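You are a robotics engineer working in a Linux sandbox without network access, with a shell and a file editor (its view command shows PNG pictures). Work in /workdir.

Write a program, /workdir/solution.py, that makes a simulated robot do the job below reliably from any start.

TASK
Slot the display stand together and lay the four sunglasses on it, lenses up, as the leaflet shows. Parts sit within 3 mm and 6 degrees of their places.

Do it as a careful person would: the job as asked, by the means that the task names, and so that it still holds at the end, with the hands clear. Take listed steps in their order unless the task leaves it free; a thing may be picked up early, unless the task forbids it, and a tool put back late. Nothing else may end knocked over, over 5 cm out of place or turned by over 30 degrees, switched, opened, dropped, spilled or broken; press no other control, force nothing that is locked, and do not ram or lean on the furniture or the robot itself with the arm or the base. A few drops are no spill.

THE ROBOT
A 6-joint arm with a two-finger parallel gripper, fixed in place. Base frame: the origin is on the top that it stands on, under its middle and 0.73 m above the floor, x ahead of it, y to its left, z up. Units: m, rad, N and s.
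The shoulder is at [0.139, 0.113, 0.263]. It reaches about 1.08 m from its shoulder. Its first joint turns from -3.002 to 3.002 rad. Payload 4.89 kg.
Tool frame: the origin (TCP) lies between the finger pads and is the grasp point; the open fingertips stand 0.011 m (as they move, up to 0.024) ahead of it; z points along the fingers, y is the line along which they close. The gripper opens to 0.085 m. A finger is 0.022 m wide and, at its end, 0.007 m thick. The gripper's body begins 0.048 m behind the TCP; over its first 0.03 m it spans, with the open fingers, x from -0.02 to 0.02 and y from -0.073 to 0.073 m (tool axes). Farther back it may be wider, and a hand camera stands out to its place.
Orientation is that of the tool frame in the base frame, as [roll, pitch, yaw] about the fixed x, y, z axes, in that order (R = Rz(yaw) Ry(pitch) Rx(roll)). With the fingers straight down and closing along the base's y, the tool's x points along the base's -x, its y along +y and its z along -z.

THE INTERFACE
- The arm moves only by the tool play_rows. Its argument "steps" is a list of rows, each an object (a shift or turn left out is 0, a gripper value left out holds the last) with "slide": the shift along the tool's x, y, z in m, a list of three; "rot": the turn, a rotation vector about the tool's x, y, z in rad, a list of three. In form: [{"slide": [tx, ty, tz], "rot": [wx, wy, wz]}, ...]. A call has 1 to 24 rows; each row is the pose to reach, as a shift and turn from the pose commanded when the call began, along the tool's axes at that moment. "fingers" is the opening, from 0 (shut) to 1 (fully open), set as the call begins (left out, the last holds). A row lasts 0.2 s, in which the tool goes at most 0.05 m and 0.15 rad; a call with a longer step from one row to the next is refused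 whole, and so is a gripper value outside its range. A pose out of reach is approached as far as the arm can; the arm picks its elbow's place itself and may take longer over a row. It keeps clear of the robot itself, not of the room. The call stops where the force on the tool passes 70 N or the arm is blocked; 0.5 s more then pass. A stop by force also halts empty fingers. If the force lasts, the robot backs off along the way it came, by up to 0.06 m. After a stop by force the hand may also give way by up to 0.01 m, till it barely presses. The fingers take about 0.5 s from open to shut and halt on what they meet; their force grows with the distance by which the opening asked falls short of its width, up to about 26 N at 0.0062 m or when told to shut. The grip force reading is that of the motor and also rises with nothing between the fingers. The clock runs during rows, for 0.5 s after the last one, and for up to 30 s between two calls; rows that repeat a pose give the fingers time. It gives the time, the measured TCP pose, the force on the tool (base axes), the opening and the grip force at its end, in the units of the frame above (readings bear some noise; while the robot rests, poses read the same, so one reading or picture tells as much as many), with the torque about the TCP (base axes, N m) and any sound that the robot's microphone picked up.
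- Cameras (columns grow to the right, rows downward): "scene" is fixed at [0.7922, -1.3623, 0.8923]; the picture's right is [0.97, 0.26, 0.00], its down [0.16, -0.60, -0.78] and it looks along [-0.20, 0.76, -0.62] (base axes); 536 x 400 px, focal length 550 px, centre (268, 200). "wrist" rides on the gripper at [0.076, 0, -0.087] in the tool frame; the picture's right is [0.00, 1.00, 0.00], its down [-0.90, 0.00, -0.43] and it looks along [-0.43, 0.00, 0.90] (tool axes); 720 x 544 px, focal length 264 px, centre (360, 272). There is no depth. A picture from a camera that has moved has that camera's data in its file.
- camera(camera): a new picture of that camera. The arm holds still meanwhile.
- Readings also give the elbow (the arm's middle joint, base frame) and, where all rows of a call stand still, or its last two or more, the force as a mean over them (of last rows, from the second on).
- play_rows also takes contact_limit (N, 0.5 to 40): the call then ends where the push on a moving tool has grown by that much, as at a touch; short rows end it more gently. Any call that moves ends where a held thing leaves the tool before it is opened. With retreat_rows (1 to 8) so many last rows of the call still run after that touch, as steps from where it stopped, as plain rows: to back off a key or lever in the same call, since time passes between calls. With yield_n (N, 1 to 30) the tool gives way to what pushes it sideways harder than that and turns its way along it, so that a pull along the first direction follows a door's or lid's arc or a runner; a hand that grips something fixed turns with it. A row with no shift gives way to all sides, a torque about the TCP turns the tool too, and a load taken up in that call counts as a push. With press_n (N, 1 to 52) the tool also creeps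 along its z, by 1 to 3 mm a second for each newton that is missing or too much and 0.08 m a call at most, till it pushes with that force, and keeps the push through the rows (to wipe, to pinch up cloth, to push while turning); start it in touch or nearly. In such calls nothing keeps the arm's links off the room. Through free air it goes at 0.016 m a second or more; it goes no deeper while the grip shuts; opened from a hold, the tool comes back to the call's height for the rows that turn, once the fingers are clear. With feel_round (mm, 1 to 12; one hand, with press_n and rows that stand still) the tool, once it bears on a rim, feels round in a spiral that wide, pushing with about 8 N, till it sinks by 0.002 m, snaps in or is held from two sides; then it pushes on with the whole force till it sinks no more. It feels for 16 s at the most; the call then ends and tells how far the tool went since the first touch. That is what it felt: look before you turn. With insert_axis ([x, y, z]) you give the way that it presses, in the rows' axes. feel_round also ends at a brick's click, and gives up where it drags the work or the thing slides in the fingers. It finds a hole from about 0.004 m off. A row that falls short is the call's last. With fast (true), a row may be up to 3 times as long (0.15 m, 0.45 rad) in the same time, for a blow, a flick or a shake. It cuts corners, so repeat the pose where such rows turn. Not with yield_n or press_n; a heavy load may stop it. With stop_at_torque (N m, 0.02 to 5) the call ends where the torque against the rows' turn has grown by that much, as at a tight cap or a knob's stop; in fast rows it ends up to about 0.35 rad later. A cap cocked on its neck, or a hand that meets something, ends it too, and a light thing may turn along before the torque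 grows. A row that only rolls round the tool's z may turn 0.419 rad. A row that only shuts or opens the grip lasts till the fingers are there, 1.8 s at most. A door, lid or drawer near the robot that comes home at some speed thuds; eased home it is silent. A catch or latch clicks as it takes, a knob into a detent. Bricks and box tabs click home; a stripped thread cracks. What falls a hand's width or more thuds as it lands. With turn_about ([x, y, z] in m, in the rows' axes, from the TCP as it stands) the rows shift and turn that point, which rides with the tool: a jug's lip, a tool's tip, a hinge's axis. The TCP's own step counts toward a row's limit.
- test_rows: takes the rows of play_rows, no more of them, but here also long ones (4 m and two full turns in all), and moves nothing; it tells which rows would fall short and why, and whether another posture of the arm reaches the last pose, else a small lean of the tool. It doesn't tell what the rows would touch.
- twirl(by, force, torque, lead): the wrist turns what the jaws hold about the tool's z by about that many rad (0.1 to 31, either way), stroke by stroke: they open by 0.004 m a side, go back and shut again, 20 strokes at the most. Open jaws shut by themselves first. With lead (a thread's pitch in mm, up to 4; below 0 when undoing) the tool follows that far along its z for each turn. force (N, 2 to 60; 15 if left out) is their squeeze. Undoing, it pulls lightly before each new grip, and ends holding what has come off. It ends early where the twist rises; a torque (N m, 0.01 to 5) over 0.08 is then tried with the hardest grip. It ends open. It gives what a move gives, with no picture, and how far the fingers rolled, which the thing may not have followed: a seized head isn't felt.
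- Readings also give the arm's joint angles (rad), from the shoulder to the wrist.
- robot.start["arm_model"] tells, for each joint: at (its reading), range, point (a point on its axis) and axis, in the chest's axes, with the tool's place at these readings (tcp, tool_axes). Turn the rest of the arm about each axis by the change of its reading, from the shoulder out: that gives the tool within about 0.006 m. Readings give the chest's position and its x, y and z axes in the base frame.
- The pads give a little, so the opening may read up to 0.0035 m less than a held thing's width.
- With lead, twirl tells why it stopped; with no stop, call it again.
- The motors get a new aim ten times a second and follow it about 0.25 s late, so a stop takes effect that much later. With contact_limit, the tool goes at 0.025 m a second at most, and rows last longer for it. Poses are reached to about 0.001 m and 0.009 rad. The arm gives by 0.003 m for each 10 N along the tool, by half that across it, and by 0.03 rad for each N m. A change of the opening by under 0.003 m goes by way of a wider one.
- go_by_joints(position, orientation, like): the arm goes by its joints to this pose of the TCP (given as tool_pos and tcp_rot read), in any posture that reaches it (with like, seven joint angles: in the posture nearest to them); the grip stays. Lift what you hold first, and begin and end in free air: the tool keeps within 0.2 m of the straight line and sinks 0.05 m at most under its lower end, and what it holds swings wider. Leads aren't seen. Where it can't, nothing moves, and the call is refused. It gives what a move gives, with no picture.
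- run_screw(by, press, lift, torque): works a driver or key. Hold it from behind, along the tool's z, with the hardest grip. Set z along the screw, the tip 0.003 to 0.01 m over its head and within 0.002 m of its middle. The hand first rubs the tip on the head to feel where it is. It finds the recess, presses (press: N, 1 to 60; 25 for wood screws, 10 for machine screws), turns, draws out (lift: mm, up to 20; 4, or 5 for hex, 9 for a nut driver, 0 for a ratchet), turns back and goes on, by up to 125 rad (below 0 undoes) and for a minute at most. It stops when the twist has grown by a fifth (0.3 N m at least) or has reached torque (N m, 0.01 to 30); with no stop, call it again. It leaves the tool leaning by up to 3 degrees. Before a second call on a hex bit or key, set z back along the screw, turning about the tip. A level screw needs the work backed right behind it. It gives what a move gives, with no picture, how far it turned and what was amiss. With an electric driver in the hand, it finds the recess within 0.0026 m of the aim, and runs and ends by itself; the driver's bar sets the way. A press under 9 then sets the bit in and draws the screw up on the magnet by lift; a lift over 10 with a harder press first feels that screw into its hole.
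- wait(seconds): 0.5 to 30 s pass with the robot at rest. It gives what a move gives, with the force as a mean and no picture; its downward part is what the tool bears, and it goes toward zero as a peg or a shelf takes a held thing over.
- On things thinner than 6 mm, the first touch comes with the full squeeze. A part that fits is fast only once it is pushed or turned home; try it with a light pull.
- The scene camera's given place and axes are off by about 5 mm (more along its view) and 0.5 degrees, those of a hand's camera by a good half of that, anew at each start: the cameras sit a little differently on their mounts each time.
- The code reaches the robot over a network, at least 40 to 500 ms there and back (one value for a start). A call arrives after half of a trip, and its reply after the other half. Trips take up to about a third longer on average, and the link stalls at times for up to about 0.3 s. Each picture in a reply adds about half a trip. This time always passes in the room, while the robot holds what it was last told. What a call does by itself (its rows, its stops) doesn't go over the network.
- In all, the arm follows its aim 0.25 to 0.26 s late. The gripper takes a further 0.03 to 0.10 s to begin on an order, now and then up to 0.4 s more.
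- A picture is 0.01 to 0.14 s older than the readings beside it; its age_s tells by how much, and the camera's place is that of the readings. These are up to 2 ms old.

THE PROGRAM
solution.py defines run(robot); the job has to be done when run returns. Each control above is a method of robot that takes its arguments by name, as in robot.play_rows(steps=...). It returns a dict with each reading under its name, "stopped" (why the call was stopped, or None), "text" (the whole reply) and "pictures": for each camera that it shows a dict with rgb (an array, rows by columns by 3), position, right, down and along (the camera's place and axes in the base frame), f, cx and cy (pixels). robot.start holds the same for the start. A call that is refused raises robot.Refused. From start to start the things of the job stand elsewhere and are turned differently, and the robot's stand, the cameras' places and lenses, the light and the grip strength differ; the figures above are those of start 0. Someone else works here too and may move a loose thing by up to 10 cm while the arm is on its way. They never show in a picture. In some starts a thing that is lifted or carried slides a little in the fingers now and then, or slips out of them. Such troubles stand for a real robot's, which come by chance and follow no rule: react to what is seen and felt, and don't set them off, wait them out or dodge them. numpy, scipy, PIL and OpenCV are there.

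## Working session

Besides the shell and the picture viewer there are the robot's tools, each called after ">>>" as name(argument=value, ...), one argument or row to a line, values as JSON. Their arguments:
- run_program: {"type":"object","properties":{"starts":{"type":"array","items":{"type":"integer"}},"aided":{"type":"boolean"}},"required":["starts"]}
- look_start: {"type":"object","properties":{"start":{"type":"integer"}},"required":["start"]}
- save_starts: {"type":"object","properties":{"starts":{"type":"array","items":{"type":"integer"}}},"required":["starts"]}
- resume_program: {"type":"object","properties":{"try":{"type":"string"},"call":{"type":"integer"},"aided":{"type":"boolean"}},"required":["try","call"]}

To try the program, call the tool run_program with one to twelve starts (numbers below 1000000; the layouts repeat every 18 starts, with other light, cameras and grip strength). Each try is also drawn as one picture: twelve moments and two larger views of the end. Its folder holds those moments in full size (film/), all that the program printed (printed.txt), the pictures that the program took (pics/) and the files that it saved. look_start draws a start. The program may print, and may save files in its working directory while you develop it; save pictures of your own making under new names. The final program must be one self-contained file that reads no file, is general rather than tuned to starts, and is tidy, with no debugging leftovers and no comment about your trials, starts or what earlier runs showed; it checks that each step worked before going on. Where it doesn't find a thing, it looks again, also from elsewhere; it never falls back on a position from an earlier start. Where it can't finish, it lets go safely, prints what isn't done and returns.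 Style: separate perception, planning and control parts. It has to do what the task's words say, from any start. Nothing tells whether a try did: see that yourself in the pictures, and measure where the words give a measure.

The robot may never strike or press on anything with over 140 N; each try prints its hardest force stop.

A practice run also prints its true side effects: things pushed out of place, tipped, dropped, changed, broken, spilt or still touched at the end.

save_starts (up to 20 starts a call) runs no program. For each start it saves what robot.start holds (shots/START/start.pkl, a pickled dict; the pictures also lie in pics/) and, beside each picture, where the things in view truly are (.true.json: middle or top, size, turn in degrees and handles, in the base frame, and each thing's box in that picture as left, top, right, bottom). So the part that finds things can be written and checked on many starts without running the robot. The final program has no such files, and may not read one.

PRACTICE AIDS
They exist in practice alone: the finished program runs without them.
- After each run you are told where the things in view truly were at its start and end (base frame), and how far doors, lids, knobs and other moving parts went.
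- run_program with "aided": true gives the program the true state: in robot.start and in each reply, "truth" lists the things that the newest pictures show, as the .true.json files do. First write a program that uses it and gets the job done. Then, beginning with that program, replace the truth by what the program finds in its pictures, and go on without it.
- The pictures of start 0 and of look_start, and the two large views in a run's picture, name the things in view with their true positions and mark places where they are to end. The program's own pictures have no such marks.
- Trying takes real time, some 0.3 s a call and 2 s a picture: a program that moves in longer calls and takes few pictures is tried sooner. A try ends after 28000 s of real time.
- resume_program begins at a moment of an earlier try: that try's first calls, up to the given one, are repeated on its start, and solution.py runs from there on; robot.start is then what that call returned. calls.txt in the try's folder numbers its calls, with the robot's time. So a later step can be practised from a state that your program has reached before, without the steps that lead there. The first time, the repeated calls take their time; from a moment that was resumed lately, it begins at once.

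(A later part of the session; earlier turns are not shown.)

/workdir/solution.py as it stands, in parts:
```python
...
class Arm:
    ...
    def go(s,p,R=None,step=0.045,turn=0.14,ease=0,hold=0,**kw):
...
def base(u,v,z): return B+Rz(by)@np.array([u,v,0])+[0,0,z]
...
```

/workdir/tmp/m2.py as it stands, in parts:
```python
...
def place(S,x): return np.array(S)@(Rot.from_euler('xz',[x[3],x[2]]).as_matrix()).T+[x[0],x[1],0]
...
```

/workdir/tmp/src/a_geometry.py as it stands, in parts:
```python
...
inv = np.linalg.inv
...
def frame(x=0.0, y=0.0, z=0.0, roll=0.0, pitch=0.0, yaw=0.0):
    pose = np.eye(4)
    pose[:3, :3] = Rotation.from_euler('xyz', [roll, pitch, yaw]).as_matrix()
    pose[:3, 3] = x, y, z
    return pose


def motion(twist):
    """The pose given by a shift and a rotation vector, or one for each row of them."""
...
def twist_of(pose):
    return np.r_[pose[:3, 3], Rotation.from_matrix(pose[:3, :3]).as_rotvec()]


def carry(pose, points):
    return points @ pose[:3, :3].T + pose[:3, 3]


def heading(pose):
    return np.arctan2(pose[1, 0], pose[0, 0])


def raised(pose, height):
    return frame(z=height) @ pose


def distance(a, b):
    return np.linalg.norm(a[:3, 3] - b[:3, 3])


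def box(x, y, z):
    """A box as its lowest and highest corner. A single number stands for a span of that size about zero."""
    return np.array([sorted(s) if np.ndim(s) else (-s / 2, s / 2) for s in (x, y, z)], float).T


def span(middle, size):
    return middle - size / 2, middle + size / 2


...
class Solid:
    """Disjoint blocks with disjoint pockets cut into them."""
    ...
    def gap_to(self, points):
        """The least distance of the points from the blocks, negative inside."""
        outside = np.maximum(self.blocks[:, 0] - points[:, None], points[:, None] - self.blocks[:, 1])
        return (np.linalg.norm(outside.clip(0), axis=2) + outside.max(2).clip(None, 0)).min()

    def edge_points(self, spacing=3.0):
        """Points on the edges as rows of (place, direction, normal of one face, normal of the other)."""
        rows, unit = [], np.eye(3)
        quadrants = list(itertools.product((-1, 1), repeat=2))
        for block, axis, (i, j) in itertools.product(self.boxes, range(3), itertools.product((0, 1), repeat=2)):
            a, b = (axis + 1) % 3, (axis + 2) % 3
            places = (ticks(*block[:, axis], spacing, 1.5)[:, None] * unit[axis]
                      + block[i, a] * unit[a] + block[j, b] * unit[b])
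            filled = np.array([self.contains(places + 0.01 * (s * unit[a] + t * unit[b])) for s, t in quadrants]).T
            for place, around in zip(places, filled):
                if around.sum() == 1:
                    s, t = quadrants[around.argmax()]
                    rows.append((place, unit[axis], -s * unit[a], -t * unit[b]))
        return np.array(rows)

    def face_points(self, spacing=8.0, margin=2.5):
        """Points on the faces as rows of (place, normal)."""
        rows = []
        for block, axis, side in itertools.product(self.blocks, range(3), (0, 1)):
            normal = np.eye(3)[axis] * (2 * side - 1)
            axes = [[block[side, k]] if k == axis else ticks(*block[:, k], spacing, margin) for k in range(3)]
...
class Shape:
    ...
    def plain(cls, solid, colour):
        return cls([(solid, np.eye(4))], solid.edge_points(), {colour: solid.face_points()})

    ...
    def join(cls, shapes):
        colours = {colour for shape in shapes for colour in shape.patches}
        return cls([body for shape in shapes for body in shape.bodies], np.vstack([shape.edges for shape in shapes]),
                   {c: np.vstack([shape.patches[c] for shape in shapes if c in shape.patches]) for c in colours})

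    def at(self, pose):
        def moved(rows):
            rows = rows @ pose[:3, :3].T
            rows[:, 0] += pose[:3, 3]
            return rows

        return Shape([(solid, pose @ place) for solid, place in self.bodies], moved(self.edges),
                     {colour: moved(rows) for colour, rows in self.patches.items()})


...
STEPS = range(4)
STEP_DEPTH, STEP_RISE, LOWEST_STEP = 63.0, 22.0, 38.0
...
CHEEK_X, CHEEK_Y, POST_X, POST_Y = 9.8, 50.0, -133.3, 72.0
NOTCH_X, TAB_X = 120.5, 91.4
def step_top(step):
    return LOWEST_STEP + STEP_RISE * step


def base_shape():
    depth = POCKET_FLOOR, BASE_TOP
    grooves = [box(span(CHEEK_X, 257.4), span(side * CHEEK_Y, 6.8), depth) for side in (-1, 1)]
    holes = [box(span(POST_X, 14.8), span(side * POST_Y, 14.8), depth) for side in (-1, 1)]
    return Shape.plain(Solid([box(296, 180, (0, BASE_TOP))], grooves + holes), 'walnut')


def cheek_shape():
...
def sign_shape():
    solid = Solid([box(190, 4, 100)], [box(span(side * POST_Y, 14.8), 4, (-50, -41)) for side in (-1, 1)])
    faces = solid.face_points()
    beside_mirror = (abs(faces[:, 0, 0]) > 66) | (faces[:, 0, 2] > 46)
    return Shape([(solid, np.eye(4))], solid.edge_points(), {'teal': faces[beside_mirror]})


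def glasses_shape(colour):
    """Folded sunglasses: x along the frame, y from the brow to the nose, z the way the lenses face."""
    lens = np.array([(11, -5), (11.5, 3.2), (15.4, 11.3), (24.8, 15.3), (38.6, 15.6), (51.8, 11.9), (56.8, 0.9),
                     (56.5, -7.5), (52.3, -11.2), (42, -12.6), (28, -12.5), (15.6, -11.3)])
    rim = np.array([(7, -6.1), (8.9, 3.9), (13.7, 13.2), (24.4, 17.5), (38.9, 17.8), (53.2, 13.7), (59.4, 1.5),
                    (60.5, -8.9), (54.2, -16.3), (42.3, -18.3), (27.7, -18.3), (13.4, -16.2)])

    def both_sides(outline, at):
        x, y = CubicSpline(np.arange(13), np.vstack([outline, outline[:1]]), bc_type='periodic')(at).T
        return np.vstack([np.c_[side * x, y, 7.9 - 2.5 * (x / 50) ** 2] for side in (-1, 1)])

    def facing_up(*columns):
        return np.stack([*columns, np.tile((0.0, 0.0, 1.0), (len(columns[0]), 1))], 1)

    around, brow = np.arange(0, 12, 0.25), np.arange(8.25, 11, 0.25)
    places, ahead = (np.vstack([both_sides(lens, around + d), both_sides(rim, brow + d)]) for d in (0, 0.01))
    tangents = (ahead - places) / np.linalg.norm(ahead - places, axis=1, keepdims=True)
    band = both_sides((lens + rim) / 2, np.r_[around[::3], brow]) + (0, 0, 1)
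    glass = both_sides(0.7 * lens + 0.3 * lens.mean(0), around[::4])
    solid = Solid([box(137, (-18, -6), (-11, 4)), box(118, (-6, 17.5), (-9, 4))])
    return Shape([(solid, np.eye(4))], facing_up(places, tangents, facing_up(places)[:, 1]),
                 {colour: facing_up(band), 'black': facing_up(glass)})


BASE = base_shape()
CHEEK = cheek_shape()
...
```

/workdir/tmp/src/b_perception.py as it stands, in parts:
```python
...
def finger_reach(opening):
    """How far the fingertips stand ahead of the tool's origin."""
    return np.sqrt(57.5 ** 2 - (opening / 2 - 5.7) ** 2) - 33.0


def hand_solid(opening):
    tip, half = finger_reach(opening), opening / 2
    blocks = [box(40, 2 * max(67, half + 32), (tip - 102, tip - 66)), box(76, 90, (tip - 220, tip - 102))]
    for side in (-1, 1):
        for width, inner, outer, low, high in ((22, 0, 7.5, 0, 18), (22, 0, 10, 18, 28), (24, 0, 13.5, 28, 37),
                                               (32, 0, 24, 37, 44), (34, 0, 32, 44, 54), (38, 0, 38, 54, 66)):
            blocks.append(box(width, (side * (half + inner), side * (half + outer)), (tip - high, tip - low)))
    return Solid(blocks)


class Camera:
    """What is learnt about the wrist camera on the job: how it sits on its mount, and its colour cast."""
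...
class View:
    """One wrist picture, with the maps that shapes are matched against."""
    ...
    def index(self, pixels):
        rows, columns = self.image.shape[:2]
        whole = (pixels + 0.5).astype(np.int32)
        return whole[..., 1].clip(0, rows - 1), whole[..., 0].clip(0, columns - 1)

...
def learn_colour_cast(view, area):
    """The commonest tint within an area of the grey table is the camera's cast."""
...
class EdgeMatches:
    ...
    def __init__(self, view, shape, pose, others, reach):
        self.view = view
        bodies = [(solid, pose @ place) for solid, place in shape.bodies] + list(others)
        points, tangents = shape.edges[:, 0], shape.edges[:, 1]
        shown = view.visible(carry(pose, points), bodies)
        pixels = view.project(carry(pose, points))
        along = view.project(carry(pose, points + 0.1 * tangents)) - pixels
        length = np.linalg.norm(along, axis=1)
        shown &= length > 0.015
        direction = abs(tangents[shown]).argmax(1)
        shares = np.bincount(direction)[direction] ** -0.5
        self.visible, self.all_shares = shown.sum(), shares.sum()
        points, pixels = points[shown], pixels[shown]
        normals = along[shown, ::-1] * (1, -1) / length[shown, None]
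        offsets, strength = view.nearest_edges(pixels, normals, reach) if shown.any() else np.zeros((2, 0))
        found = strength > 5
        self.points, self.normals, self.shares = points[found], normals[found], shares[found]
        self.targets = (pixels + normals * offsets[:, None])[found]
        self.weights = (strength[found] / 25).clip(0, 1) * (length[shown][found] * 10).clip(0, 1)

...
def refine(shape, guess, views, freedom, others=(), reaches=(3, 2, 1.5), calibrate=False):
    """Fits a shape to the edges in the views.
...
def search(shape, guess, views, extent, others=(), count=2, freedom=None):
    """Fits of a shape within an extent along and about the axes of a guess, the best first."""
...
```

```bash
cd /workdir/tmp; python3 - <<'E'
import re
s=open('src/a_geometry.py').read()
s=s.replace('''def distance(a, b):''','''def wrapped(angle, about=0.0):
    return (angle - about + np.pi) % (2 * np.pi) - np.pi + about


def distance(a, b):''')
s=s.replace('''    return Shape([(solid, np.eye(4))], facing_up(places, tangents, facing_up(places)[:, 1]),
                 {colour: facing_up(band), 'black': facing_up(glass)})
''','''    shape = Shape([(solid, np.eye(4))], facing_up(places, tangents, facing_up(places)[:, 1]),
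                  {colour: facing_up(band), 'black': facing_up(glass)})
    return shape.at(frame(z=13, pitch=-0.075))
''')
s=s.replace('''"""Folded sunglasses: x along the frame, y from the brow to the nose, z the way the lenses face."""''','''"""Folded sunglasses at rest on the plane z = 0, lenses up: x along the frame, y from the brow to the nose."""''')
i=s.index('BASE = base_shape()')
s=s[:i]+'''def rail_shape():
    notches = [box(span(side * CHEEK_Y, 6.8), 6, (-14, -7)) for side in (-1, 1)]
    return Shape.plain(Solid([box(156, 6, 28)], notches), 'teal')


def board_shape():
    slots = [box(span(side * CHEEK_Y, 7), 17, 6) for side in (-1, 1)]
    return Shape.plain(Solid([box(156, 50, 6)], slots), 'birch')


def post_shape():
    return Shape.plain(Solid([box(14, 14, 145)], [box(4.8, 14, (54.5, 72.5))]), 'walnut')


class Kind:
    """A sort of part.

    It waits with its origin at rest_height, is held at grip_point across a width along its y axis, and sinks by
    joint_depth when it is slotted in. A reversible part looks the same after half a turn about its z axis.
    """

    def __init__(self, name, shape, rest_height=0.0, grip_point=(0, 0, 0), width=0.0, joint_depth=0.0,
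                 reversible=False, in_holder=False):
        self.name, self.shape, self.rest_height = name, shape, rest_height
        self.grip_point, self.width, self.joint_depth = grip_point, width, joint_depth
        self.reversible, self.in_holder = reversible, in_holder
        self.points = np.vstack([carry(place, solid.surface()) for solid, place in shape.bodies])


BASE = Kind('base', base_shape())
CHEEK = Kind('cheek', cheek_shape(), 57, (-26, 0, 32), 6, 14, in_holder=True)
RAIL = Kind('rail', rail_shape(), 18, (0, 0, 27), 6, 14, reversible=True, in_holder=True)
BOARD = Kind('board', board_shape(), 15, (76, 0, 15.5), 50, 16, reversible=True)
POST = Kind('post', post_shape(), 74.5, (0, 0, 62), 14, 14, reversible=True, in_holder=True)
SIGN = Kind('sign', sign_shape(), 54, (0, 0, 42), 4, 27, reversible=True, in_holder=True)
GLASSES = [Kind(f'{colour} sunglasses', glasses_shape(colour), width=36, joint_depth=10)
           for colour in ('white', 'green', 'purple', 'yellow')]


class Seat:
    """Where a part belongs in the stand's frame, and the seats of the two parts that it is slotted onto."""

    def __init__(self, name, kind, place, supports=()):
        self.name, self.kind, self.place, self.supports = name, kind, place, supports


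def leaflet_seats():
    """All seats, in the order of the leaflet."""
    def across(x, step, height):
        return frame(CHEEK_X + x - STEP_DEPTH * step, 0, step_top(step) + height, yaw=-np.pi / 2)

    sides = ('first', 1), ('second', -1)
    cheeks = [Seat(f'{name} cheek', CHEEK, frame(CHEEK_X, side * CHEEK_Y, 57)) for name, side in sides]
    rails = [Seat(f'rail of step {step + 1}', RAIL, across(NOTCH_X, step, 0), cheeks) for step in STEPS]
    boards = [Seat(f'board of step {step + 1}', BOARD, across(TAB_X, step, 3), cheeks) for step in STEPS]
    posts = [Seat(f'{name} post', POST, frame(POST_X, side * POST_Y, 76.5)) for name, side in sides]
    sign = Seat('sign', SIGN, frame(POST_X, 0, 172, yaw=-np.pi / 2), posts)
    glasses = [Seat(kind.name, kind, across(TAB_X - 1.5, step, 6)) for step, kind in enumerate(GLASSES)]
    return [*cheeks, *rails, *boards, *posts, sign, *glasses]


SEATS = leaflet_seats()
'''
s=s.replace('''        return np.array(rows)


class Shape:''','''        return np.array(rows)

    def surface(self):
        return np.vstack([self.edge_points(5.0)[:, 0], self.face_points()[:, 0]])


class Shape:''')
s=s.replace('''    def at(self, pose):
        def moved(rows):
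            rows = rows @ pose[:3, :3].T
            rows[:, 0] += pose[:3, 3]
            return rows

        return Shape([(solid, pose @ place) for solid, place in self.bodies], moved(self.edges),
                     {colour: moved(rows) for colour, rows in self.patches.items()})
''','''    def bodies_at(self, pose):
        return [(solid, pose @ place) for solid, place in self.bodies]

    def at(self, pose):
        def moved(rows):
            rows = rows @ pose[:3, :3].T
            rows[:, 0] += pose[:3, 3]
            return rows

        return Shape(self.bodies_at(pose), moved(self.edges),
                     {colour: moved(rows) for colour, rows in self.patches.items()})
''')
open('src/a_geometry.py','w').write(s)
s=open('src/b_perception.py').read()
s=s.replace("bodies = [(solid, pose @ place) for solid, place in shape.bodies] + list(others)","bodies = shape.bodies_at(pose) + list(others)")
s=s.replace('''    blocks = [box(40, 2 * max(67, half + 32), (tip - 102, tip - 66)), box(76, 90, (tip - 220, tip - 102))]
''','''    blocks = [box(40, 2 * max(67, half + 32), (tip - 102, tip - 66)), box(76, 90, (tip - 220, tip - 102)),
              box((38, 100), 50, (-130, -70))]
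''')
open('src/b_perception.py','w').write(s)
E
cat > src/c_bench.py <<'E'


WORK_AREA = frame(400, -370), (260, 470)
HOLDER = Solid([box(4000, 4000, (0, 19))]), np.eye(4)
CERTAIN, PLAUSIBLE = 0.55, 0.35


class Setback(Exception):
    """A step did not go as planned."""


class Item:
    def __init__(self, kind, pose):
        self.kind, self.pose = kind, pose

    @property
    def bodies(self):
        return self.kind.shape.bodies_at(self.pose)

    @property
    def points(self):
        return carry(self.pose, self.kind.points)


class Bench:
    """Where everything is, as last seen."""

    def __init__(self):
        self.base = None
        self.fitted = {}
        self.loose = []

    def items(self):
        return [self.base, *self.fitted.values(), *self.loose]

    def bodies(self, but=None):
        return [body for item in self.items() if item is not but for body in item.bodies]

    def spot_base(self, view):
        learn_colour_cast(view, ((200, -750), (550, -50)))
        fits = search(BASE.shape, frame(400, -400), [view], (220, 300, 0, 0, 0, np.pi), count=6)
        if not fits or fits[0].score < 0.15:
            raise Setback('the base is not in view')
        self.base = Item(BASE, fits[0].pose)

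    def calibrate(self, views):
        """Fits the base and the camera's mount together, trying the base either way round."""
        camera, results = views[0].camera, []
        for turn in (0, np.pi):
            camera.correction = np.eye(4)
            fit = refine(BASE.shape, self.base.pose @ frame(yaw=turn), views, (10, 10, 0, 0, 0, 0.05),
                         reaches=(10, 7, 4, 2.5, 1.5, 1.5), calibrate=True)
            results.append((fit, camera.correction))
        fit, camera.correction = max(results, key=lambda result: result[0].support)
        self.base.pose = fit.pose
        if fit.support < 0.85:
            raise Setback('the views of the base disagree')

    def spot_loose(self, kind, views):
        """Looks all over the work area for the parts of a kind that are still to be fitted."""
        wanted = sum(seat.kind is kind and seat not in self.fitted for seat in SEATS)
        middle, extent = WORK_AREA
        taken = [item for item in self.fitted.values() if item.kind is kind]
        found = []
        for fit in search(kind.shape, raised(middle, kind.rest_height), views, (*extent, 0, 0, 0, 0.45),
                          [HOLDER] * kind.in_holder, count=2 * wanted + 3):
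            if fit.score > 0.25 and all(not overlap(kind, fit.pose, other.pose) for other in taken + found):
                found.append(Item(kind, fit.pose))
        self.loose = [item for item in self.loose if item.kind is not kind] + found[:wanted]

    def locate(self, item, views, extent=(16, 16, 0, 0, 0, 0.1)):
        """Measures a loose part near its last place; tells whether it is there."""
        others = self.bodies(but=item) + [HOLDER] * item.kind.in_holder
        fits = search(item.kind.shape, item.pose, views, extent, others, 3, (5, 5, 0.3, 0.02, 0.002, 0.05))
        if fits and fits[0].score > PLAUSIBLE:
            item.pose = fits[0].pose
            return True
        return False

    def follow_stand(self, views, others=()):
        """Measures the base, which may have slid, and takes what is fitted to it along."""
        others = self.bodies(but=self.base) + list(others)
        fit = refine(BASE.shape, self.base.pose, views, (3, 3, 0, 0, 0, 0.02), others, (5, 3, 2, 1.5))
        if fit.support < CERTAIN:
            raise Setback('the stand is not where it was')
        self.shift_stand(fit.pose)

    def shift_stand(self, pose):
        shift = pose @ inv(self.base.pose)
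        for item in (self.base, *self.fitted.values()):
            item.pose = shift @ item.pose

    def follow_supports(self, seat, views, others=()):
        """Measures the parts that a seat lies on, which have some play in their slots."""
        for support in seat.supports:
            item = self.fitted[support]
            freedom = (0.7, 0.5, 0, 0.01, 0, 0.002) if item.kind is CHEEK else (0.7, 0.7, 0, 0.01, 0.01, 0.02)
            item.pose = refine(item.kind.shape, item.pose, views, freedom, self.bodies(but=item) + list(others)).pose

    def target(self, seat):
        """The pose in which a part fits the stand as it now is."""
        if not seat.supports:
            return self.base.pose @ seat.place
        x, _, z = seat.place[:3, 3]
        first, second = (carry(self.fitted[support].pose @ inv(support.place), np.array([x, support.place[1, 3], z]))
                         for support in seat.supports)
        return frame(*(first + second)[:2] / 2, z, yaw=np.arctan2(*(second - first)[1::-1]))

    def measure_held(self, kind, hold, view):
        """The pose of a held part in the tool's frame."""
        shape, freedom = kind.shape.at(hold), (1.0, 0.3, 1.0, 0.005, 0.01, 0.005)
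        fit = refine(shape, view.tool, [view], freedom, self.bodies())
        return inv(view.tool) @ fit.pose @ hold

    def measure_placed(self, item, views):
        """Measures a part that has been let go at or above its seat."""
        extent = (4, 4, 8, 0, 0.08, 0)
        fits = search(item.kind.shape, raised(item.pose, 4), views, extent, self.bodies(but=item), 2,
                      (3, 3, 5, 0.03, 0.05, 0.03))
        fits.append(refine(item.kind.shape, item.pose, views, (3, 3, 5, 0.03, 0.05, 0.03), self.bodies(but=item)))
        fit = max(fits, key=lambda fit: fit.score)
        item.pose = fit.pose
        return fit.score > PLAUSIBLE


def overlap(kind, pose, other):
    """Whether two parts of a kind would be in each other's way."""
    low, high = kind.points.min(0), kind.points.max(0)
    return (abs((inv(pose) @ other)[:3, 3]) < 0.8 * (high - low) + 10).all()
E
cat > src/d_planning.py <<'E'


# ======================================================================================================================
# Planning
# ======================================================================================================================

DOWN = frame(pitch=np.pi)
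WRIST_MIDDLE = -0.8
BOARD_OVERHANG = 18.0


def looking_down(x, y, z, yaw=0.0):
    return frame(x, y, z, yaw=yaw) @ DOWN


def along_fingers(tool, length):
    return tool @ frame(z=length)


def straight(start, end, top=45.0, first=8.0, last=8.0):
    """Poses from start to end, one for each row, in steps that grow from first to top and shrink to last.

    The tool turns about the vertical the way that keeps the wrist within its range.
    """
    yaw_from, yaw_to = (wrapped(heading(pose @ DOWN), WRIST_MIDDLE) for pose in (start, end))
    tilt_from, tilt_to = frame(yaw=-yaw_from) @ start, frame(yaw=-yaw_to) @ end
    tilt = twist_of(inv(tilt_from) @ tilt_to) * (0, 0, 0, 1, 1, 1)
    length = max(distance(start, end), 330 * (abs(yaw_to - yaw_from) + np.linalg.norm(tilt)), 1e-3)
    marks = [0.0]
    while marks[-1] < length:
        marks.append(marks[-1] + min(top, first + 0.7 * marks[-1], last + 0.4 * (length - marks[-1])))
    poses = []
    for share in np.array(marks[1:]) / marks[-1]:
        pose = frame(yaw=yaw_from + share * (yaw_to - yaw_from)) @ tilt_from @ motion(share * tilt)
        pose[:3, 3] = start[:3, 3] + share * (end - start)[:3, 3]
        poses.append(pose)
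    return poses


def at_height(pose, height):
    return raised(pose, height - pose[2, 3])


def safe_height(bench, start, end, outline, margin=15):
    """The lowest height at which the tool gets from start to end with an outline of points clear of everything."""
    cell, corner, size = 5, np.array([-300, -1200]), 300

    def cells(points):
        return tuple(((points[:, :2] - corner) / cell).astype(int).clip(0, size - 1).T)

    heights = np.full((size, size), 20, np.float32)
    points = np.vstack([item.points for item in bench.items()])
    np.maximum.at(heights, cells(points), points[:, 2])
    heights = cv2.dilate(heights, np.ones((2 * margin // cell + 1,) * 2, np.uint8))
    swept = np.vstack([carry(at_height(pose, 0), outline) for pose in straight(start, end, 10, 10, 10)])
    return (heights[cells(swept)] - swept[:, 2]).max() + margin


def hand_gap(bench, tool, opening, but=None, approach=60):
    """How close the hand comes to anything on its way along the fingers to a pose."""
    points = carry(inv(tool), np.vstack([item.points for item in bench.items() if item is not but]))
    points = points[(abs(points[:, :2]) < 125).all(1) & (points[:, 2] < 45)]
    hand = hand_solid(opening)
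    return min(hand.gap_to(points + (0, 0, back)) for back in range(0, approach + 1, 15)) if len(points) else 20.0


class Grasp:
    """The tool's pose in a part's frame, and the opening with which the fingers go round it and let it go."""

    def __init__(self, tool, opening, release):
        self.tool, self.opening, self.release = tool, opening, release


def glasses_grasp(side, lean):
    """Across one lens, with the hand leaning towards the nose."""
    beyond = 9.5 + 2.5 * (lean == 0)
    tool = frame(33 * side, -0.3, 18 + 2.5 * side, roll=-lean) @ frame(z=finger_reach(35) - beyond) @ DOWN
    return Grasp(tool, 45, 40)


def choose_grasp(bench, item, seat):
    kind = item.kind
    if kind not in GLASSES:
        if kind.reversible and abs(wrapped(heading(item.pose) + 0.4)) > np.pi / 2:
            item.pose = item.pose @ frame(yaw=np.pi)
        return Grasp(frame(*kind.grip_point) @ DOWN, kind.width + 14, kind.width + 10)
    target, options = bench.target(seat), []
    for lean, side in ((0, 1), (0, -1), (0.2, 1), (0.3, 1), (0.36, 1), (0.42, 1)):
        grasp = glasses_grasp(side, lean)
        tall = Bench()
        tall.base, *tall.loose = [other for other in bench.items() if other.kind in (POST, SIGN)]
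        gap = min(hand_gap(tall, pose @ grasp.tool, grasp.opening) for pose in (item.pose, target))
        options.append((min(gap, 4.0), grasp))
    return max(options, key=lambda option: option[0])[1]


def probing_offsets(count):
    """Sideways offsets that spiral out from none at all."""
    turns = np.arange(count)
    return 0.36 * np.sqrt(turns)[:, None] * np.c_[np.cos(2.4 * turns), np.sin(2.4 * turns)]


def above_seat(kind, target, height, offset=(0, 0)):
    """A part's pose on its way into its seat. One end leads, so that it finds one slot after the other."""
    lead = {RAIL: 0.02, SIGN: 0.02}.get(kind, 0.0) * np.clip(height / 3 - 0.5, 0, 1)
    foot = frame(z=kind.points[:, 2].min())
    return raised(target, height) @ frame(*offset) @ foot @ frame(pitch=-lead) @ inv(foot)
E
cat > src/e_control.py <<'E'


# ======================================================================================================================
# Control
# ======================================================================================================================

FULL_OPENING = 85.0


class Arm:
    """Moves the tool through absolute poses. Rows count from the pose last commanded, which is kept in aim."""

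    def __init__(self, robot):
        self.robot, self.camera = robot, Camera()
        self.load = None
        self._read(robot.start)
        self.aim = self.pose

    def _read(self, reply):
        self.pose = frame(*1000 * np.array(reply['tool_pos']), *reply['tcp_rot'])
        self.opening = 1000 * reply['gripper_width']
        self.force = np.array(reply['force'])

    def _play(self, poses, **options):
        steps = [twist_of(inv(self.aim) @ pose) for pose in poses]
        reply = self.robot.play_rows(steps=[{'slide': list(s[:3] / 1000), 'rot': list(s[3:])} for s in steps],
                                     **options)
        self._read(reply)
        stopped = reply['stopped'] or ''
        if stopped:
            way = [pose for a, b in zip([self.aim, *poses], poses) for pose in straight(a, b, 0.3, 0.3, 0.3)]
            self.aim = min(way, key=lambda pose: distance(pose, self.pose))
        else:
            self.aim = poses[-1]
        if 'out of reach' in reply['text'] or 'now the measured one' in reply['text']:
            self.aim = self.pose
            raise Setback('the arm was held up')
        if np.linalg.norm(self.force) < 2.5 and (stopped or len(poses) > 1 and poses[-1] is poses[-2]):
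            self.aim = self.aim @ motion(0.3 * twist_of(inv(self.aim) @ self.pose))
        if self.load and self.opening < self.load.kind.width - 3.5:
            raise Setback(f'the {self.load.kind.name} slipped out of the fingers')
        return bool(stopped)

    def follow(self, poses, **options):
        """Plays the poses as rows; tells whether something stopped the tool."""
        return any(self._play(poses[start:start + 24], **options) for start in range(0, len(poses), 24))

    def move(self, goal, top=45.0, first=8.0, settle=False, opening=None, **options):
        poses = straight(self.aim, goal, top, first, min(top, 1.5 if settle else 8.0))
        if opening is not None:
            options['fingers'] = opening / FULL_OPENING
        return self.follow(poses + poses[-1:] * settle, **options)

    def set_fingers(self, opening):
        self.follow([self.aim] * 2, fingers=opening / FULL_OPENING)

    def look(self):
        return View(self.robot.camera(camera='wrist')['pictures']['wrist'], self.opening, self.camera)


class Load:
    """A part in the fingers, with its pose in the tool's frame."""

    def __init__(self, kind, grasp, hold):
        self.kind, self.grasp, self.hold = kind, grasp, hold

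    def tool_for(self, pose):
        return pose @ inv(self.hold)


class Worker:
    """Does the steps of the job with an arm, and keeps the bench up to date."""

    def __init__(self, robot):
        self.arm, self.bench = Arm(robot), Bench()

    def travel(self, goal, opening=None):
        """Up, across and down to a pose."""
        arm = self.arm
        outline = np.vstack([hand_solid(width).surface() for width in {arm.opening, opening or arm.opening}])
        if arm.load:
            outline = np.vstack([outline, carry(arm.load.hold, arm.load.kind.points)])
        height = safe_height(self.bench, arm.aim, goal, outline)
        top = 35 if arm.load else 45
        if height > arm.aim[2, 3] + 1:
            arm.move(at_height(arm.aim, height), top)
        over = at_height(goal, max(height, goal[2, 3]))
        arm.move(over, top, settle=over[2, 3] == goal[2, 3], opening=opening)
        if over[2, 3] > goal[2, 3]:
            arm.move(goal, top, settle=True)

    def view_from(self, tool):
        self.arm.move(tool, settle=True)
        return self.arm.look()

    def survey(self):
        """Finds the base, calibrates the camera on it, and finds the loose parts."""
        arm, bench = self.arm, self.bench
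        radius = np.linalg.norm(arm.aim[:2, 3])
        arm.move(looking_down(*arm.aim[:2, 3] * max(1, 560 / radius), 350), opening=20)
        overview = self.view_from(looking_down(400, -400, 380))
        bench.spot_base(overview)
        x, y = bench.base.pose[:2, 3]
        close = [self.view_from(looking_down(x + aside, y, z, yaw))
                 for aside, z, yaw in ((35, 200, -2.9), (0, 180, -1.57), (-35, 200, 0))]
        wide = [overview] + [self.view_from(looking_down(x - 10, y + aside, 300)) for aside in (-240, 250)]
        bench.calibrate(close + wide)
        for kind in dict.fromkeys(seat.kind for seat in SEATS):
            bench.spot_loose(kind, wide)

    def fetch(self, seat):
        """Takes a loose part for a seat out of its place."""
        arm, bench, kind = self.arm, self.bench, seat.kind
        items = [item for item in bench.loose if item.kind is kind]
        if not items:
            raise Setback(f'no {kind.name} was found')
        item = min(items, key=lambda item: distance(item.pose, bench.target(seat)))
        grasp = choose_grasp(bench, item, seat)
        self.travel(along_fingers(item.pose @ grasp.tool, -65), grasp.opening)
        if not bench.locate(item, [arm.look()]):
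            raise Setback(f'the {kind.name} is not where it was')
        tool = item.pose @ grasp.tool
        arm.move(along_fingers(tool, -45))
        if arm.move(tool, 5, settle=True, contact_limit=5):
            raise Setback(f'the fingers met something on the way to the {kind.name}')
        hold = motion(twist_of(inv(arm.pose) @ tool) * (1, 0, 1, 0, 1, 0)) @ inv(grasp.tool)
        arm.set_fingers(0)
        if abs(arm.opening - kind.width) > 3.5:
            raise Setback(f'the fingers missed the {kind.name}')
        bench.loose.remove(item)
        arm.load = Load(kind, grasp, hold)
        arm.move(raised(arm.aim, 30), 10, 2)

    def line_up(self, seat, aside=0.0):
        """Brings the held part over its seat and measures both; gives the part's target."""
        arm, bench, load = self.arm, self.bench, self.arm.load
        self.travel(load.tool_for(raised(bench.target(seat) @ frame(aside), seat.kind.joint_depth + 12)))
        view = arm.look()
        load.hold = bench.measure_held(load.kind, load.hold, view)
        held = load.kind.shape.bodies_at(view.tool @ load.hold)
        bench.follow_stand([view], held)
        bench.follow_supports(seat, [view], held)
        return bench.target(seat) @ frame(aside)

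    def sink(self, target):
        """Lowers the held part; where it meets a rim, lifts it a little and tries again beside that."""
        arm, load = self.arm, self.arm.load

        def tool(height, offset):
            return load.tool_for(above_seat(load.kind, target, height, offset))

        height = load.kind.joint_depth + 3
        for offset in probing_offsets(20):
            arm.move(tool(height + 1.5, offset), 3, 1.5)
            arm.follow([tool(h, offset) for h in np.arange(height + 1, -1.6, -0.8)], contact_limit=2.5)
            height = (arm.pose @ load.hold)[2, 3] - target[2, 3]
            if height < 2:
                return
        raise Setback(f'the {load.kind.name} does not go in')

    def let_go(self, seat, back=55):
        arm, load = self.arm, self.arm.load
        self.bench.fitted[seat] = Item(load.kind, arm.pose @ load.hold)
        arm.load = None
        arm.set_fingers(load.grasp.release)
        arm.move(along_fingers(arm.aim, -back), 25, 2, settle=True)

    def check(self, seat):
        bench, view = self.bench, self.arm.look()
        bench.follow_stand([view])
        item = bench.fitted[seat]
        bench.measure_placed(item, [view])

    def drag_board_home(self, seat):
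        pass

    def fit(self, seat):
        self.fetch(seat)
        if seat.kind is BOARD:
            self.sink(raised(self.line_up(seat, BOARD_OVERHANG), 6))
            self.let_go(seat)
            self.drag_board_home(seat)
        else:
            self.sink(self.line_up(seat))
            self.let_go(seat)
        self.check(seat)
E
cat > src/f_job.py <<'E'


def run(robot):
    worker = Worker(robot)
    worker.survey()
    for seat in SEATS:
        worker.fit(seat)
E
cat > src/z_dev.py <<'E'


# ---------------- dev ----------------
import pickle, time, traceback
np.set_printoptions(precision=1, suppress=True, linewidth=170)
LOG = []; STATE = {'calls': 0}
def p6(T): t = twist_of(T); return np.r_[t[:3], t[3:] * 1000]
class Spy:
    def __init__(s, robot): s.r = robot; s.start = robot.start; s.Refused = robot.Refused
    def __getattr__(s, name):
        def call(**kw):
            o = getattr(s.r, name)(**kw); STATE['calls'] += 1; STATE['reply'] = o
            if name == 'camera':
                p = o['pictures'][kw['camera']]
                w = STATE.get('worker')
                LOG.append(dict(call=STATE['calls'], pic={k: v for k, v in p.items() if k != 'rgb'}, truth=o.get('truth'), state=snapshot(w)))
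            else:
                STATE['clock'] = o.get('clock')
                extra = [l for l in o['text'].split('\n') if l.split(':')[0] not in ('clock','tool_pos','tcp_rot','force','ft_torque','gripper_width','grasp_force','joint angles','elbow','chest position','chest axes',"joints allow a turn about the tool's z of",'mean force') and 'as much as was asked' not in l]
                if extra and name == 'play_rows': print('    !', STATE['calls'], extra)
            return o
        return call
def snapshot(w):
    if w is None: return None
    b, a = w.bench, w.arm
    return dict(correction=a.camera.correction, cast=a.camera.cast, opening=a.opening, aim=a.aim, pose=a.pose, base=b.base and b.base.pose,
                fitted={s.name: i.pose for s, i in b.fitted.items()}, loose=[(i.kind.name, i.pose) for i in b.loose],
                load=a.load and (a.load.kind.name, a.load.hold, vars(a.load.grasp)))
def restore(w, s):
    K = {x.kind.name: x.kind for x in SEATS}; S = {x.name: x for x in SEATS}; b, a = w.bench, w.arm
    a.camera.correction, a.camera.cast, a.aim = s['correction'], s['cast'], s['aim']
    b.base = None if s['base'] is None else Item(BASE, s['base']); b.fitted = {S[n]: Item(S[n].kind, p) for n, p in s['fitted'].items()}
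    b.loose = [Item(K[n], p) for n, p in s['loose']]
    if s['load']: a.load = Load(K[s['load'][0]], Grasp(**s['load'][2]), s['load'][1])
def wrap(owner, name, after=None, before=None):
    f = getattr(owner, name) if owner else globals()[name]
    def g(*a, **k):
        pre = before(*a, **k) if before else None
        STATE['depth'] = STATE.get('depth', 0) + (owner is None)
        try: r = f(*a, **k)
        finally: STATE['depth'] -= (owner is None)
        if after: after(r, pre, *a, **k)
        return r
    setattr(owner, name, g) if owner else globals().__setitem__(name, g)
def fs(f): return f'{f.support:.2f}*{f.tint:.2f}/{f.visible}'
def after_refine(r, pre, shape, guess, *a, **k):
    if STATE['depth'] == 0: print('    refine', fs(r), p6(inv(guess) @ r.pose))
def after_search(r, pre, shape, guess, *a, **k):
    if STATE['depth'] == 0: print('    search', ' '.join(fs(f) for f in r[:5]), p6(inv(guess) @ r[0].pose) if r else '')
wrap(None, 'refine', after_refine); wrap(None, 'search', after_search)
def before_fit(w, seat):
    print(f"== {seat.name} call {STATE['calls']} clock {STATE.get('clock')} cpu {time.process_time():.0f}")
    STATE.setdefault('marks', {})[seat.name] = (STATE['calls'], snapshot(w))
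wrap(Worker, 'fit', before=before_fit)
def before_sink(w, target): STATE['target'] = target
def after_sink(r, pre, w, target): STATE['target'] = None
wrap(Worker, 'sink', after_sink, before_sink)
def after_follow(r, pre, arm, poses, **k):
    if STATE.get('target') is not None and 'contact_limit' in k and arm.load:
        foot = frame(z=arm.load.kind.points[:, 2].min())
        print('    peck', STATE['calls'], int(r), p6(inv(STATE['target'] @ foot) @ arm.pose @ arm.load.hold @ foot), arm.force, np.array(STATE['reply']['ft_torque']) * 100)
wrap(Arm, 'follow', after_follow)
def after_fingers(r, pre, arm, opening): print('    fingers', round(opening, 1), round(arm.opening, 1), arm.force)
wrap(Arm, 'set_fingers', after_fingers)
def after_check(r, pre, w, seat): print('  placed', seat.name, p6(inv(w.bench.base.pose @ seat.place) @ w.bench.fitted[seat].pose))
wrap(Worker, 'check', after_check)
def after_init(r, pre, w, robot): STATE['worker'] = w
wrap(Worker, '__init__', after_init)
real_run = run
def run(robot):
    try: globals().get('experiment', real_run)(Spy(robot))
    except Exception: print(traceback.format_exc()[-900:])
    pickle.dump(dict(log=LOG, marks=STATE.get('marks')), open('log.pkl', 'wb'))
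    print('end calls', STATE['calls'], 'clock', STATE.get('clock'), 'cpu', round(time.process_time()))
E
cat > build.py <<'E'
"""build.py [dev | experiment-file [run-folder seat-name]]"""
import glob,sys,pickle,base64
def source(dev=False):
    return ''.join(open(f).read() for f in sorted(glob.glob('/workdir/tmp/src/[a-y]_*.py'))+(['/workdir/tmp/src/z_dev.py'] if dev else []))
if __name__=='__main__':
    a=sys.argv[1:]; s=source(bool(a))
    if len(a)>2:
        call,state=pickle.load(open(glob.glob('/workdir/runs/'+a[1]+'*/log.pkl')[0],'rb'))['marks'][a[2]]
        s+=f"\nimport base64\nSAVED=pickle.loads(base64.b64decode({base64.b64encode(pickle.dumps(state))!r}))\nSTATE['calls']={call}\n"; print('resume at call',call)
    if a and a[0]!='dev': s+='\n'+open(a[0]).read()
    open('/workdir/solution.py','w').write(s)
E
cat > e1.py <<'E'
def experiment(robot):
    w = Worker(robot); w.survey()
    for seat in SEATS[:6]: w.fit(seat)
    before_fit(w, SEATS[6])
E
python3 build.py e1.py; cd ..; time python3 -c "
import solution as s,time
t=time.time(); print(len(s.hand_solid(20).surface()),time.time()-t)
print([ (k.kind.name,len(k.kind.points)) for k in s.SEATS[::3]])
print([s.p6(p) for p in s.straight(s.looking_down(0,0,0),s.looking_down(0,0,100,-1.5))][-1], s.p6(s.looking_down(0,0,100,-1.5)))
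"
```

```text
2333 0.02902507781982422
[('cheek', 1178), ('rail', 378), ('board', 532), ('board', 532), ('sign', 968), ('purple sunglasses', 425)]
[   0.     0.   100.  2141.4 2298.7   -0. ] [   0.     0.   100.  2141.4 2298.7   -0. ]
real	0m2.389s
user	0m0.895s
sys	0m0.283s
```

>>> run_program(
  starts=[36],
  aided=true,
)

```text
start 36: the program ran to its end; ended at 31 s after 14 calls; force stops 0; side effects: none; picture: runs/014_start36/film.png
truly, at the start (base frame, m): stand base middle [0.474, -0.379, 0.009], turned 88.0 degrees; stepped cheek middle [0.426, -0.081, 0.057], turned 83.0 degrees; forked post middle [0.598, -0.095, 0.075], turned 83.0 degrees; stepped cheek middle [0.43, -0.045, 0.057], turned 83.0 degrees; forked post middle [0.605, -0.039, 0.075], turned 83.0 degrees; mirror sign middle [0.453, -0.01, 0.054], turned 173.0 degrees; front rail middle [0.533, -0.707, 0.018], turned 180.0 degrees; shelf board middle [0.518, -0.61, 0.015], turned 177.0 degrees; white sunglasses middle [0.542, -0.157, 0.013], turned -176.0 degrees; front rail middle [0.361, -0.705, 0.018], turned 180.0 degrees; shelf board middle [0.333, -0.6, 0.015], turned 177.0 degrees; green sunglasses middle [0.335, -0.231, 0.013], turned 175.0 degrees; front rail middle [0.534, -0.671, 0.018], turned 180.0 degrees; shelf board middle [0.523, -0.531, 0.015], turned 177.0 degrees; purple sunglasses middle [0.495, -0.228, 0.013], turned 178.0 degrees; front rail middle [0.362, -0.669, 0.018], turned 180.0 degrees
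truly, at the end (base frame, m): stand base middle [0.474, -0.379, 0.009], turned 88.0 degrees; stepped cheek middle [0.426, -0.081, 0.057], turned 83.0 degrees; forked post middle [0.598, -0.095, 0.075], turned 83.0 degrees; stepped cheek middle [0.43, -0.045, 0.057], turned 83.0 degrees; forked post middle [0.605, -0.039, 0.075], turned 83.0 degrees; mirror sign middle [0.453, -0.01, 0.054], turned 173.0 degrees; front rail middle [0.533, -0.707, 0.018], turned 180.0 degrees; shelf board middle [0.518, -0.61, 0.015], turned 177.0 degrees; white sunglasses middle [0.542, -0.157, 0.013], turned -176.0 degrees; front rail middle [0.361, -0.705, 0.018], turned 180.0 degrees; shelf board middle [0.333, -0.6, 0.015], turned 177.0 degrees; green sunglasses middle [0.335, -0.231, 0.013], turned 175.0 degrees; front rail middle [0.534, -0.671, 0.018], turned 180.0 degrees; shelf board middle [0.523, -0.531, 0.015], turned 177.0 degrees; purple sunglasses middle [0.495, -0.228, 0.013], turned 178.0 degrees; front rail middle [0.362, -0.669, 0.018], turned 180.0 degrees
    search 0.98*1.00/638 0.91*1.00/635 0.91*1.00/635 0.56*0.80/631 0.56*0.80/631 [ 71.9  24.9   0.    0.   -0.  -30. ]
    refine 0.99*0.98/4002 [ 2.4 -3.3  0.   0.   0.  -4.9]
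    refine 0.91*0.98/4001 [-2.4  3.4  0.  -0.  -0.  -4.8]
    search 0.88*1.00/603 0.87*0.95/602 0.42*0.94/594 0.33*0.87/617 0.30*0.92/604 [  25.7  289.2    0.    -0.     0.  -124.4]
    search 0.92*0.99/241 0.91*0.98/249 0.90*0.94/231 0.86*0.95/232 0.84*0.89/232 [ 131.7 -336.4   -0.     0.     0.    -7.5]
    search 0.97*1.00/649 0.96*1.00/659 0.96*1.00/746 0.92*0.99/420 0.77*0.93/746 [ -63.  -150.     0.     0.     0.   -57.9]
    search 0.65*0.91/211 0.59*0.99/248 0.59*0.72/252 0.38*0.86/183 0.52*0.61/165 [202.8 278.    0.    0.    0.  814.6]
    search 0.82*0.80/372 0.61*0.49/372 0.59*0.49/372 0.55*0.51/387 0.53*0.50/359 [  52.8  361.     0.    -0.     0.  -123.4]
    search 0.73*0.93/348 0.59*0.72/354 0.46*0.45/304 0.46*0.38/312 0.81*0.00/354 [142.1 212.8   0.   -0.    0.   80.6]
    search 0.85*0.70/335 0.54*0.54/335 0.49*0.45/218 0.40*0.43/354 0.43*0.34/354 [-65.8 139.1   0.   -0.    0.  -77.7]
    search 0.94*0.65/354 0.62*0.54/354 0.50*0.41/354 0.48*0.37/354 0.35*0.31/354 [ 94.4 142.2   0.   -0.    0.  -30.7]
    search 0.90*0.59/236 0.51*0.29/182 0.46*0.32/237 0.50*0.29/181 0.32*0.28/264 [-66.6 217.1  -0.   -0.   -0.   36.9]
== first cheek call 14 clock 30.6 cpu 19
^^^^
  File "solution.py", line 1110, in experiment
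    for seat in SEATS[:6]: w.fit(seat)
                           ~~~~~^^^^^^
  File "solution.py", line 1072, in g
    try: r = f(*a, **k)
             ~^^^^^^^^^
  File "solution.py", line 1017, in fit
    self.fetch(seat)
    ~~~~~~~~~~^^^^^^
  File "solution.py", line 958, in fetch
    self.travel(along_fingers(item.pose @ grasp.tool, -65), grasp.opening)
    ~~~~~~~~~~~^^^^^^^^^^^^^^^^^^^^^^^^^^^^^^^^^^^^^^^^^^^^^^^^^^^^^^^^^^^
  File "solution.py", line 927, in travel
    arm.move(over, top, settle=over[2, 3] == goal[2, 3], opening=opening)
    ~~~~~~~~^^^^^^^^^^^^^^^^^^^^^^^^^^^^^^^^^^^^^^^^^^^^^^^^^^^^^^^^^^^^^
  File "solution.py", line 891, in move
    return self.follow(poses + poses[-1:] * settle, **options)
                               ~~~~~~~~~~~^~~~~~~~
TypeError: can't multiply sequence by non-int of type 'numpy.bool'

end calls 14 clock 30.6 cpu 19
```

```bash
cd /workdir/tmp; python3 - <<'E'
s=open('src/e_control.py').read()
s=s.replace("poses + poses[-1:] * settle","poses + poses[-1:] if settle else poses")
open('src/e_control.py','w').write(s)
s=open('src/c_bench.py').read()
s=s.replace('''    def locate(self, item, views, extent=(16, 16, 0, 0, 0, 0.1)):
        """Measures a loose part near its last place; tells whether it is there."""
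''','''    def locate(self, item, views):
        """Measures a loose part near its last place; tells whether it is there."""
        extent = 16, 16, 0, 0, 0, np.pi / 2 if item.kind is POST else 0.1
''')
open('src/c_bench.py','w').write(s)
E
python3 build.py e1.py
```

```text
(no output)
```

>>> run_program(
  starts=[36],
  aided=true,
)

```text
start 36: the program ran to its end; ended at 112 s after 64 calls; force stops 0; side effects: stand cheek0 is still touched; picture: runs/015_start36/film.png
truly, at the start (base frame, m): stand base middle [0.474, -0.379, 0.009], turned 88.0 degrees; stepped cheek middle [0.426, -0.081, 0.057], turned 83.0 degrees; forked post middle [0.598, -0.095, 0.075], turned 83.0 degrees; stepped cheek middle [0.43, -0.045, 0.057], turned 83.0 degrees; forked post middle [0.605, -0.039, 0.075], turned 83.0 degrees; mirror sign middle [0.453, -0.01, 0.054], turned 173.0 degrees; front rail middle [0.533, -0.707, 0.018], turned 180.0 degrees; shelf board middle [0.518, -0.61, 0.015], turned 177.0 degrees; white sunglasses middle [0.542, -0.157, 0.013], turned -176.0 degrees; front rail middle [0.361, -0.705, 0.018], turned 180.0 degrees; shelf board middle [0.333, -0.6, 0.015], turned 177.0 degrees; green sunglasses middle [0.335, -0.231, 0.013], turned 175.0 degrees; front rail middle [0.534, -0.671, 0.018], turned 180.0 degrees; shelf board middle [0.523, -0.531, 0.015], turned 177.0 degrees; purple sunglasses middle [0.495, -0.228, 0.013], turned 178.0 degrees; front rail middle [0.362, -0.669, 0.018], turned 180.0 degrees
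truly, at the end (base frame, m): stand base middle [0.474, -0.378, 0.009], turned 88.0 degrees; stepped cheek middle [0.485, -0.328, 0.067], turned 88.0 degrees; forked post middle [0.598, -0.095, 0.075], turned 83.0 degrees; stepped cheek middle [0.43, -0.045, 0.057], turned 83.0 degrees; forked post middle [0.605, -0.039, 0.075], turned 83.0 degrees; mirror sign middle [0.453, -0.01, 0.054], turned 173.0 degrees; front rail middle [0.533, -0.707, 0.018], turned 180.0 degrees; shelf board middle [0.518, -0.61, 0.015], turned 177.0 degrees; white sunglasses middle [0.542, -0.157, 0.013], turned -176.0 degrees; front rail middle [0.361, -0.705, 0.018], turned 180.0 degrees; shelf board middle [0.333, -0.6, 0.015], turned 177.0 degrees; green sunglasses middle [0.335, -0.231, 0.013], turned 175.0 degrees; front rail middle [0.534, -0.671, 0.018], turned 180.0 degrees; shelf board middle [0.523, -0.531, 0.015], turned 177.0 degrees; purple sunglasses middle [0.495, -0.228, 0.013], turned 178.0 degrees; front rail middle [0.362, -0.669, 0.018], turned 180.0 degrees
/180 0.71*0.99/178 0.73*0.93/186 [-0.3 -0.3  0.1 -3.1 -0.5 -0.1]
    fingers 0 5.9 [-0.8  0.3  1.3]
    refine 0.90*0.98/70 [-0.4 -0.2 -0.2 -0.4 -9.7 -1.5]
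    refine 0.99*0.98/362 [-0.  -0.1  0.  -0.   0.   0.3]
    peck 26 1 [ 0.  -0.4 13.5  0.8 -4.2  1.7] [-0.1  0.7  0.6] [1. 3. 0.]
    peck 28 1 [-0.9  0.2 12.6 -0.1  3.8 -0.3] [ 0.4 -0.8  1. ] [-5.  6. -4.]
    peck 30 1 [-0.2  0.2 11.  -1.1  5.8 -0.2] [-1.1 -0.2 -0.6] [-2.  2. -2.]
    peck 32 1 [ 2.   0.3 11.   0.  -3.2 -0.3] [ 0.6 -0.6  0.1] [-7.  1. -2.]
    peck 34 1 [-0.4 -0.1 11.6  2.  -3.2 -0.3] [ 0.4 -0.6 -0.3] [2. 2. 1.]
    peck 36 1 [ 1.3 -0.7 10.5 -3.2  0.8 -0.2] [ 0.8  0.6 -1.3] [ 4. -3.  6.]
    peck 38 1 [-1.2  0.3 10.5 -6.1  5.8 -0.2] [0.6 0.4 1.3] [-3. -1.  1.]
    peck 40 1 [-0.4 -0.7 11.7  2.  -5.2 -0.3] [ 0.7  0.2 -0.6] [5. 7. 4.]
    peck 42 1 [ 1.3 -0.2 11.4 -0.2 -5.2 -0.3] [-0.1  0.2 -0.3] [-1.  6. -2.]
    peck 44 1 [-1.7  0.3 10.3  2.   5.8  0.7] [0.3 0.1 0.9] [-4.  9. -1.]
    peck 46 1 [ 0.1 -0.4 11.4  7.   3.8  1.7] [ 0.4  0.5 -2.1] [-1.  1.  1.]
    peck 48 1 [ 0.   0.6 10.7 -5.2 -1.2  1.8] [-0.5 -0.5  0.1] [-3.  1. -2.]
    peck 50 1 [-0.8  0.3 10.5 -4.2  0.8  1.8] [ 0.   0.4 -0.5] [ 0. 11.  1.]
    peck 52 1 [ 1.9 -0.2 10.2 -3.2 -1.2 -0.2] [0.7 1.  0.5] [ 2.  2. -1.]
    peck 54 1 [-0.5  0.5 10.3 -3.2 -1.2 -0.2] [-0.1  0.5 -0.2] [-2.  1. -3.]
    peck 56 1 [-0.3 -0.5 11.5  8.  -3.2  1.7] [-0.2  0.9 -0.5] [5. 2. 0.]
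    peck 58 1 [ 1.1  0.2  9.8 -3.2  1.8  1.8] [ 0.5 -0.5  0.2] [-4. 11. -2.]
    peck 60 1 [-1.6 -0.3  9.9 -1.2  0.8  1.7] [ 0.1  0.4 -0.2] [3. 2. 5.]
    peck 62 1 [ 1.3 -0.6  9.8 -0.2  1.8  1.7] [1.  0.2 0.8] [3. 5. 0.]
    peck 64 1 [-0.1  0.8 11.3 -3.2 -3.2 -0.2] [-0.5 -1.7 -1.2] [-17.   3.   1.]
Traceback (most recent call last):
  File "solution.py", line 1104, in run
    try: globals().get('experiment', real_run)(Spy(robot))
         ~~~~~~~~~~~~~~~~~~~~~~~~~~~~~~~~~~~~~^^^^^^^^^^^^
  File "solution.py", line 1111, in experiment
    for seat in SEATS[:6]: w.fit(seat)
                           ~~~~~^^^^^^
  File "solution.py", line 1073, in g
    try: r = f(*a, **k)
             ~^^^^^^^^^
  File "solution.py", line 1024, in fit
    self.sink(self.line_up(seat))
    ~~~~~~~~~^^^^^^^^^^^^^^^^^^^^
  File "solution.py", line 1073, in g
    try: r = f(*a, **k)
             ~^^^^^^^^^
  File "solution.py", line 999, in sink
    raise Setback(f'the {load.kind.name} does not go in')
<run_path>.Setback: the cheek does not go in

end calls 64 clock 111.9 cpu 20
```

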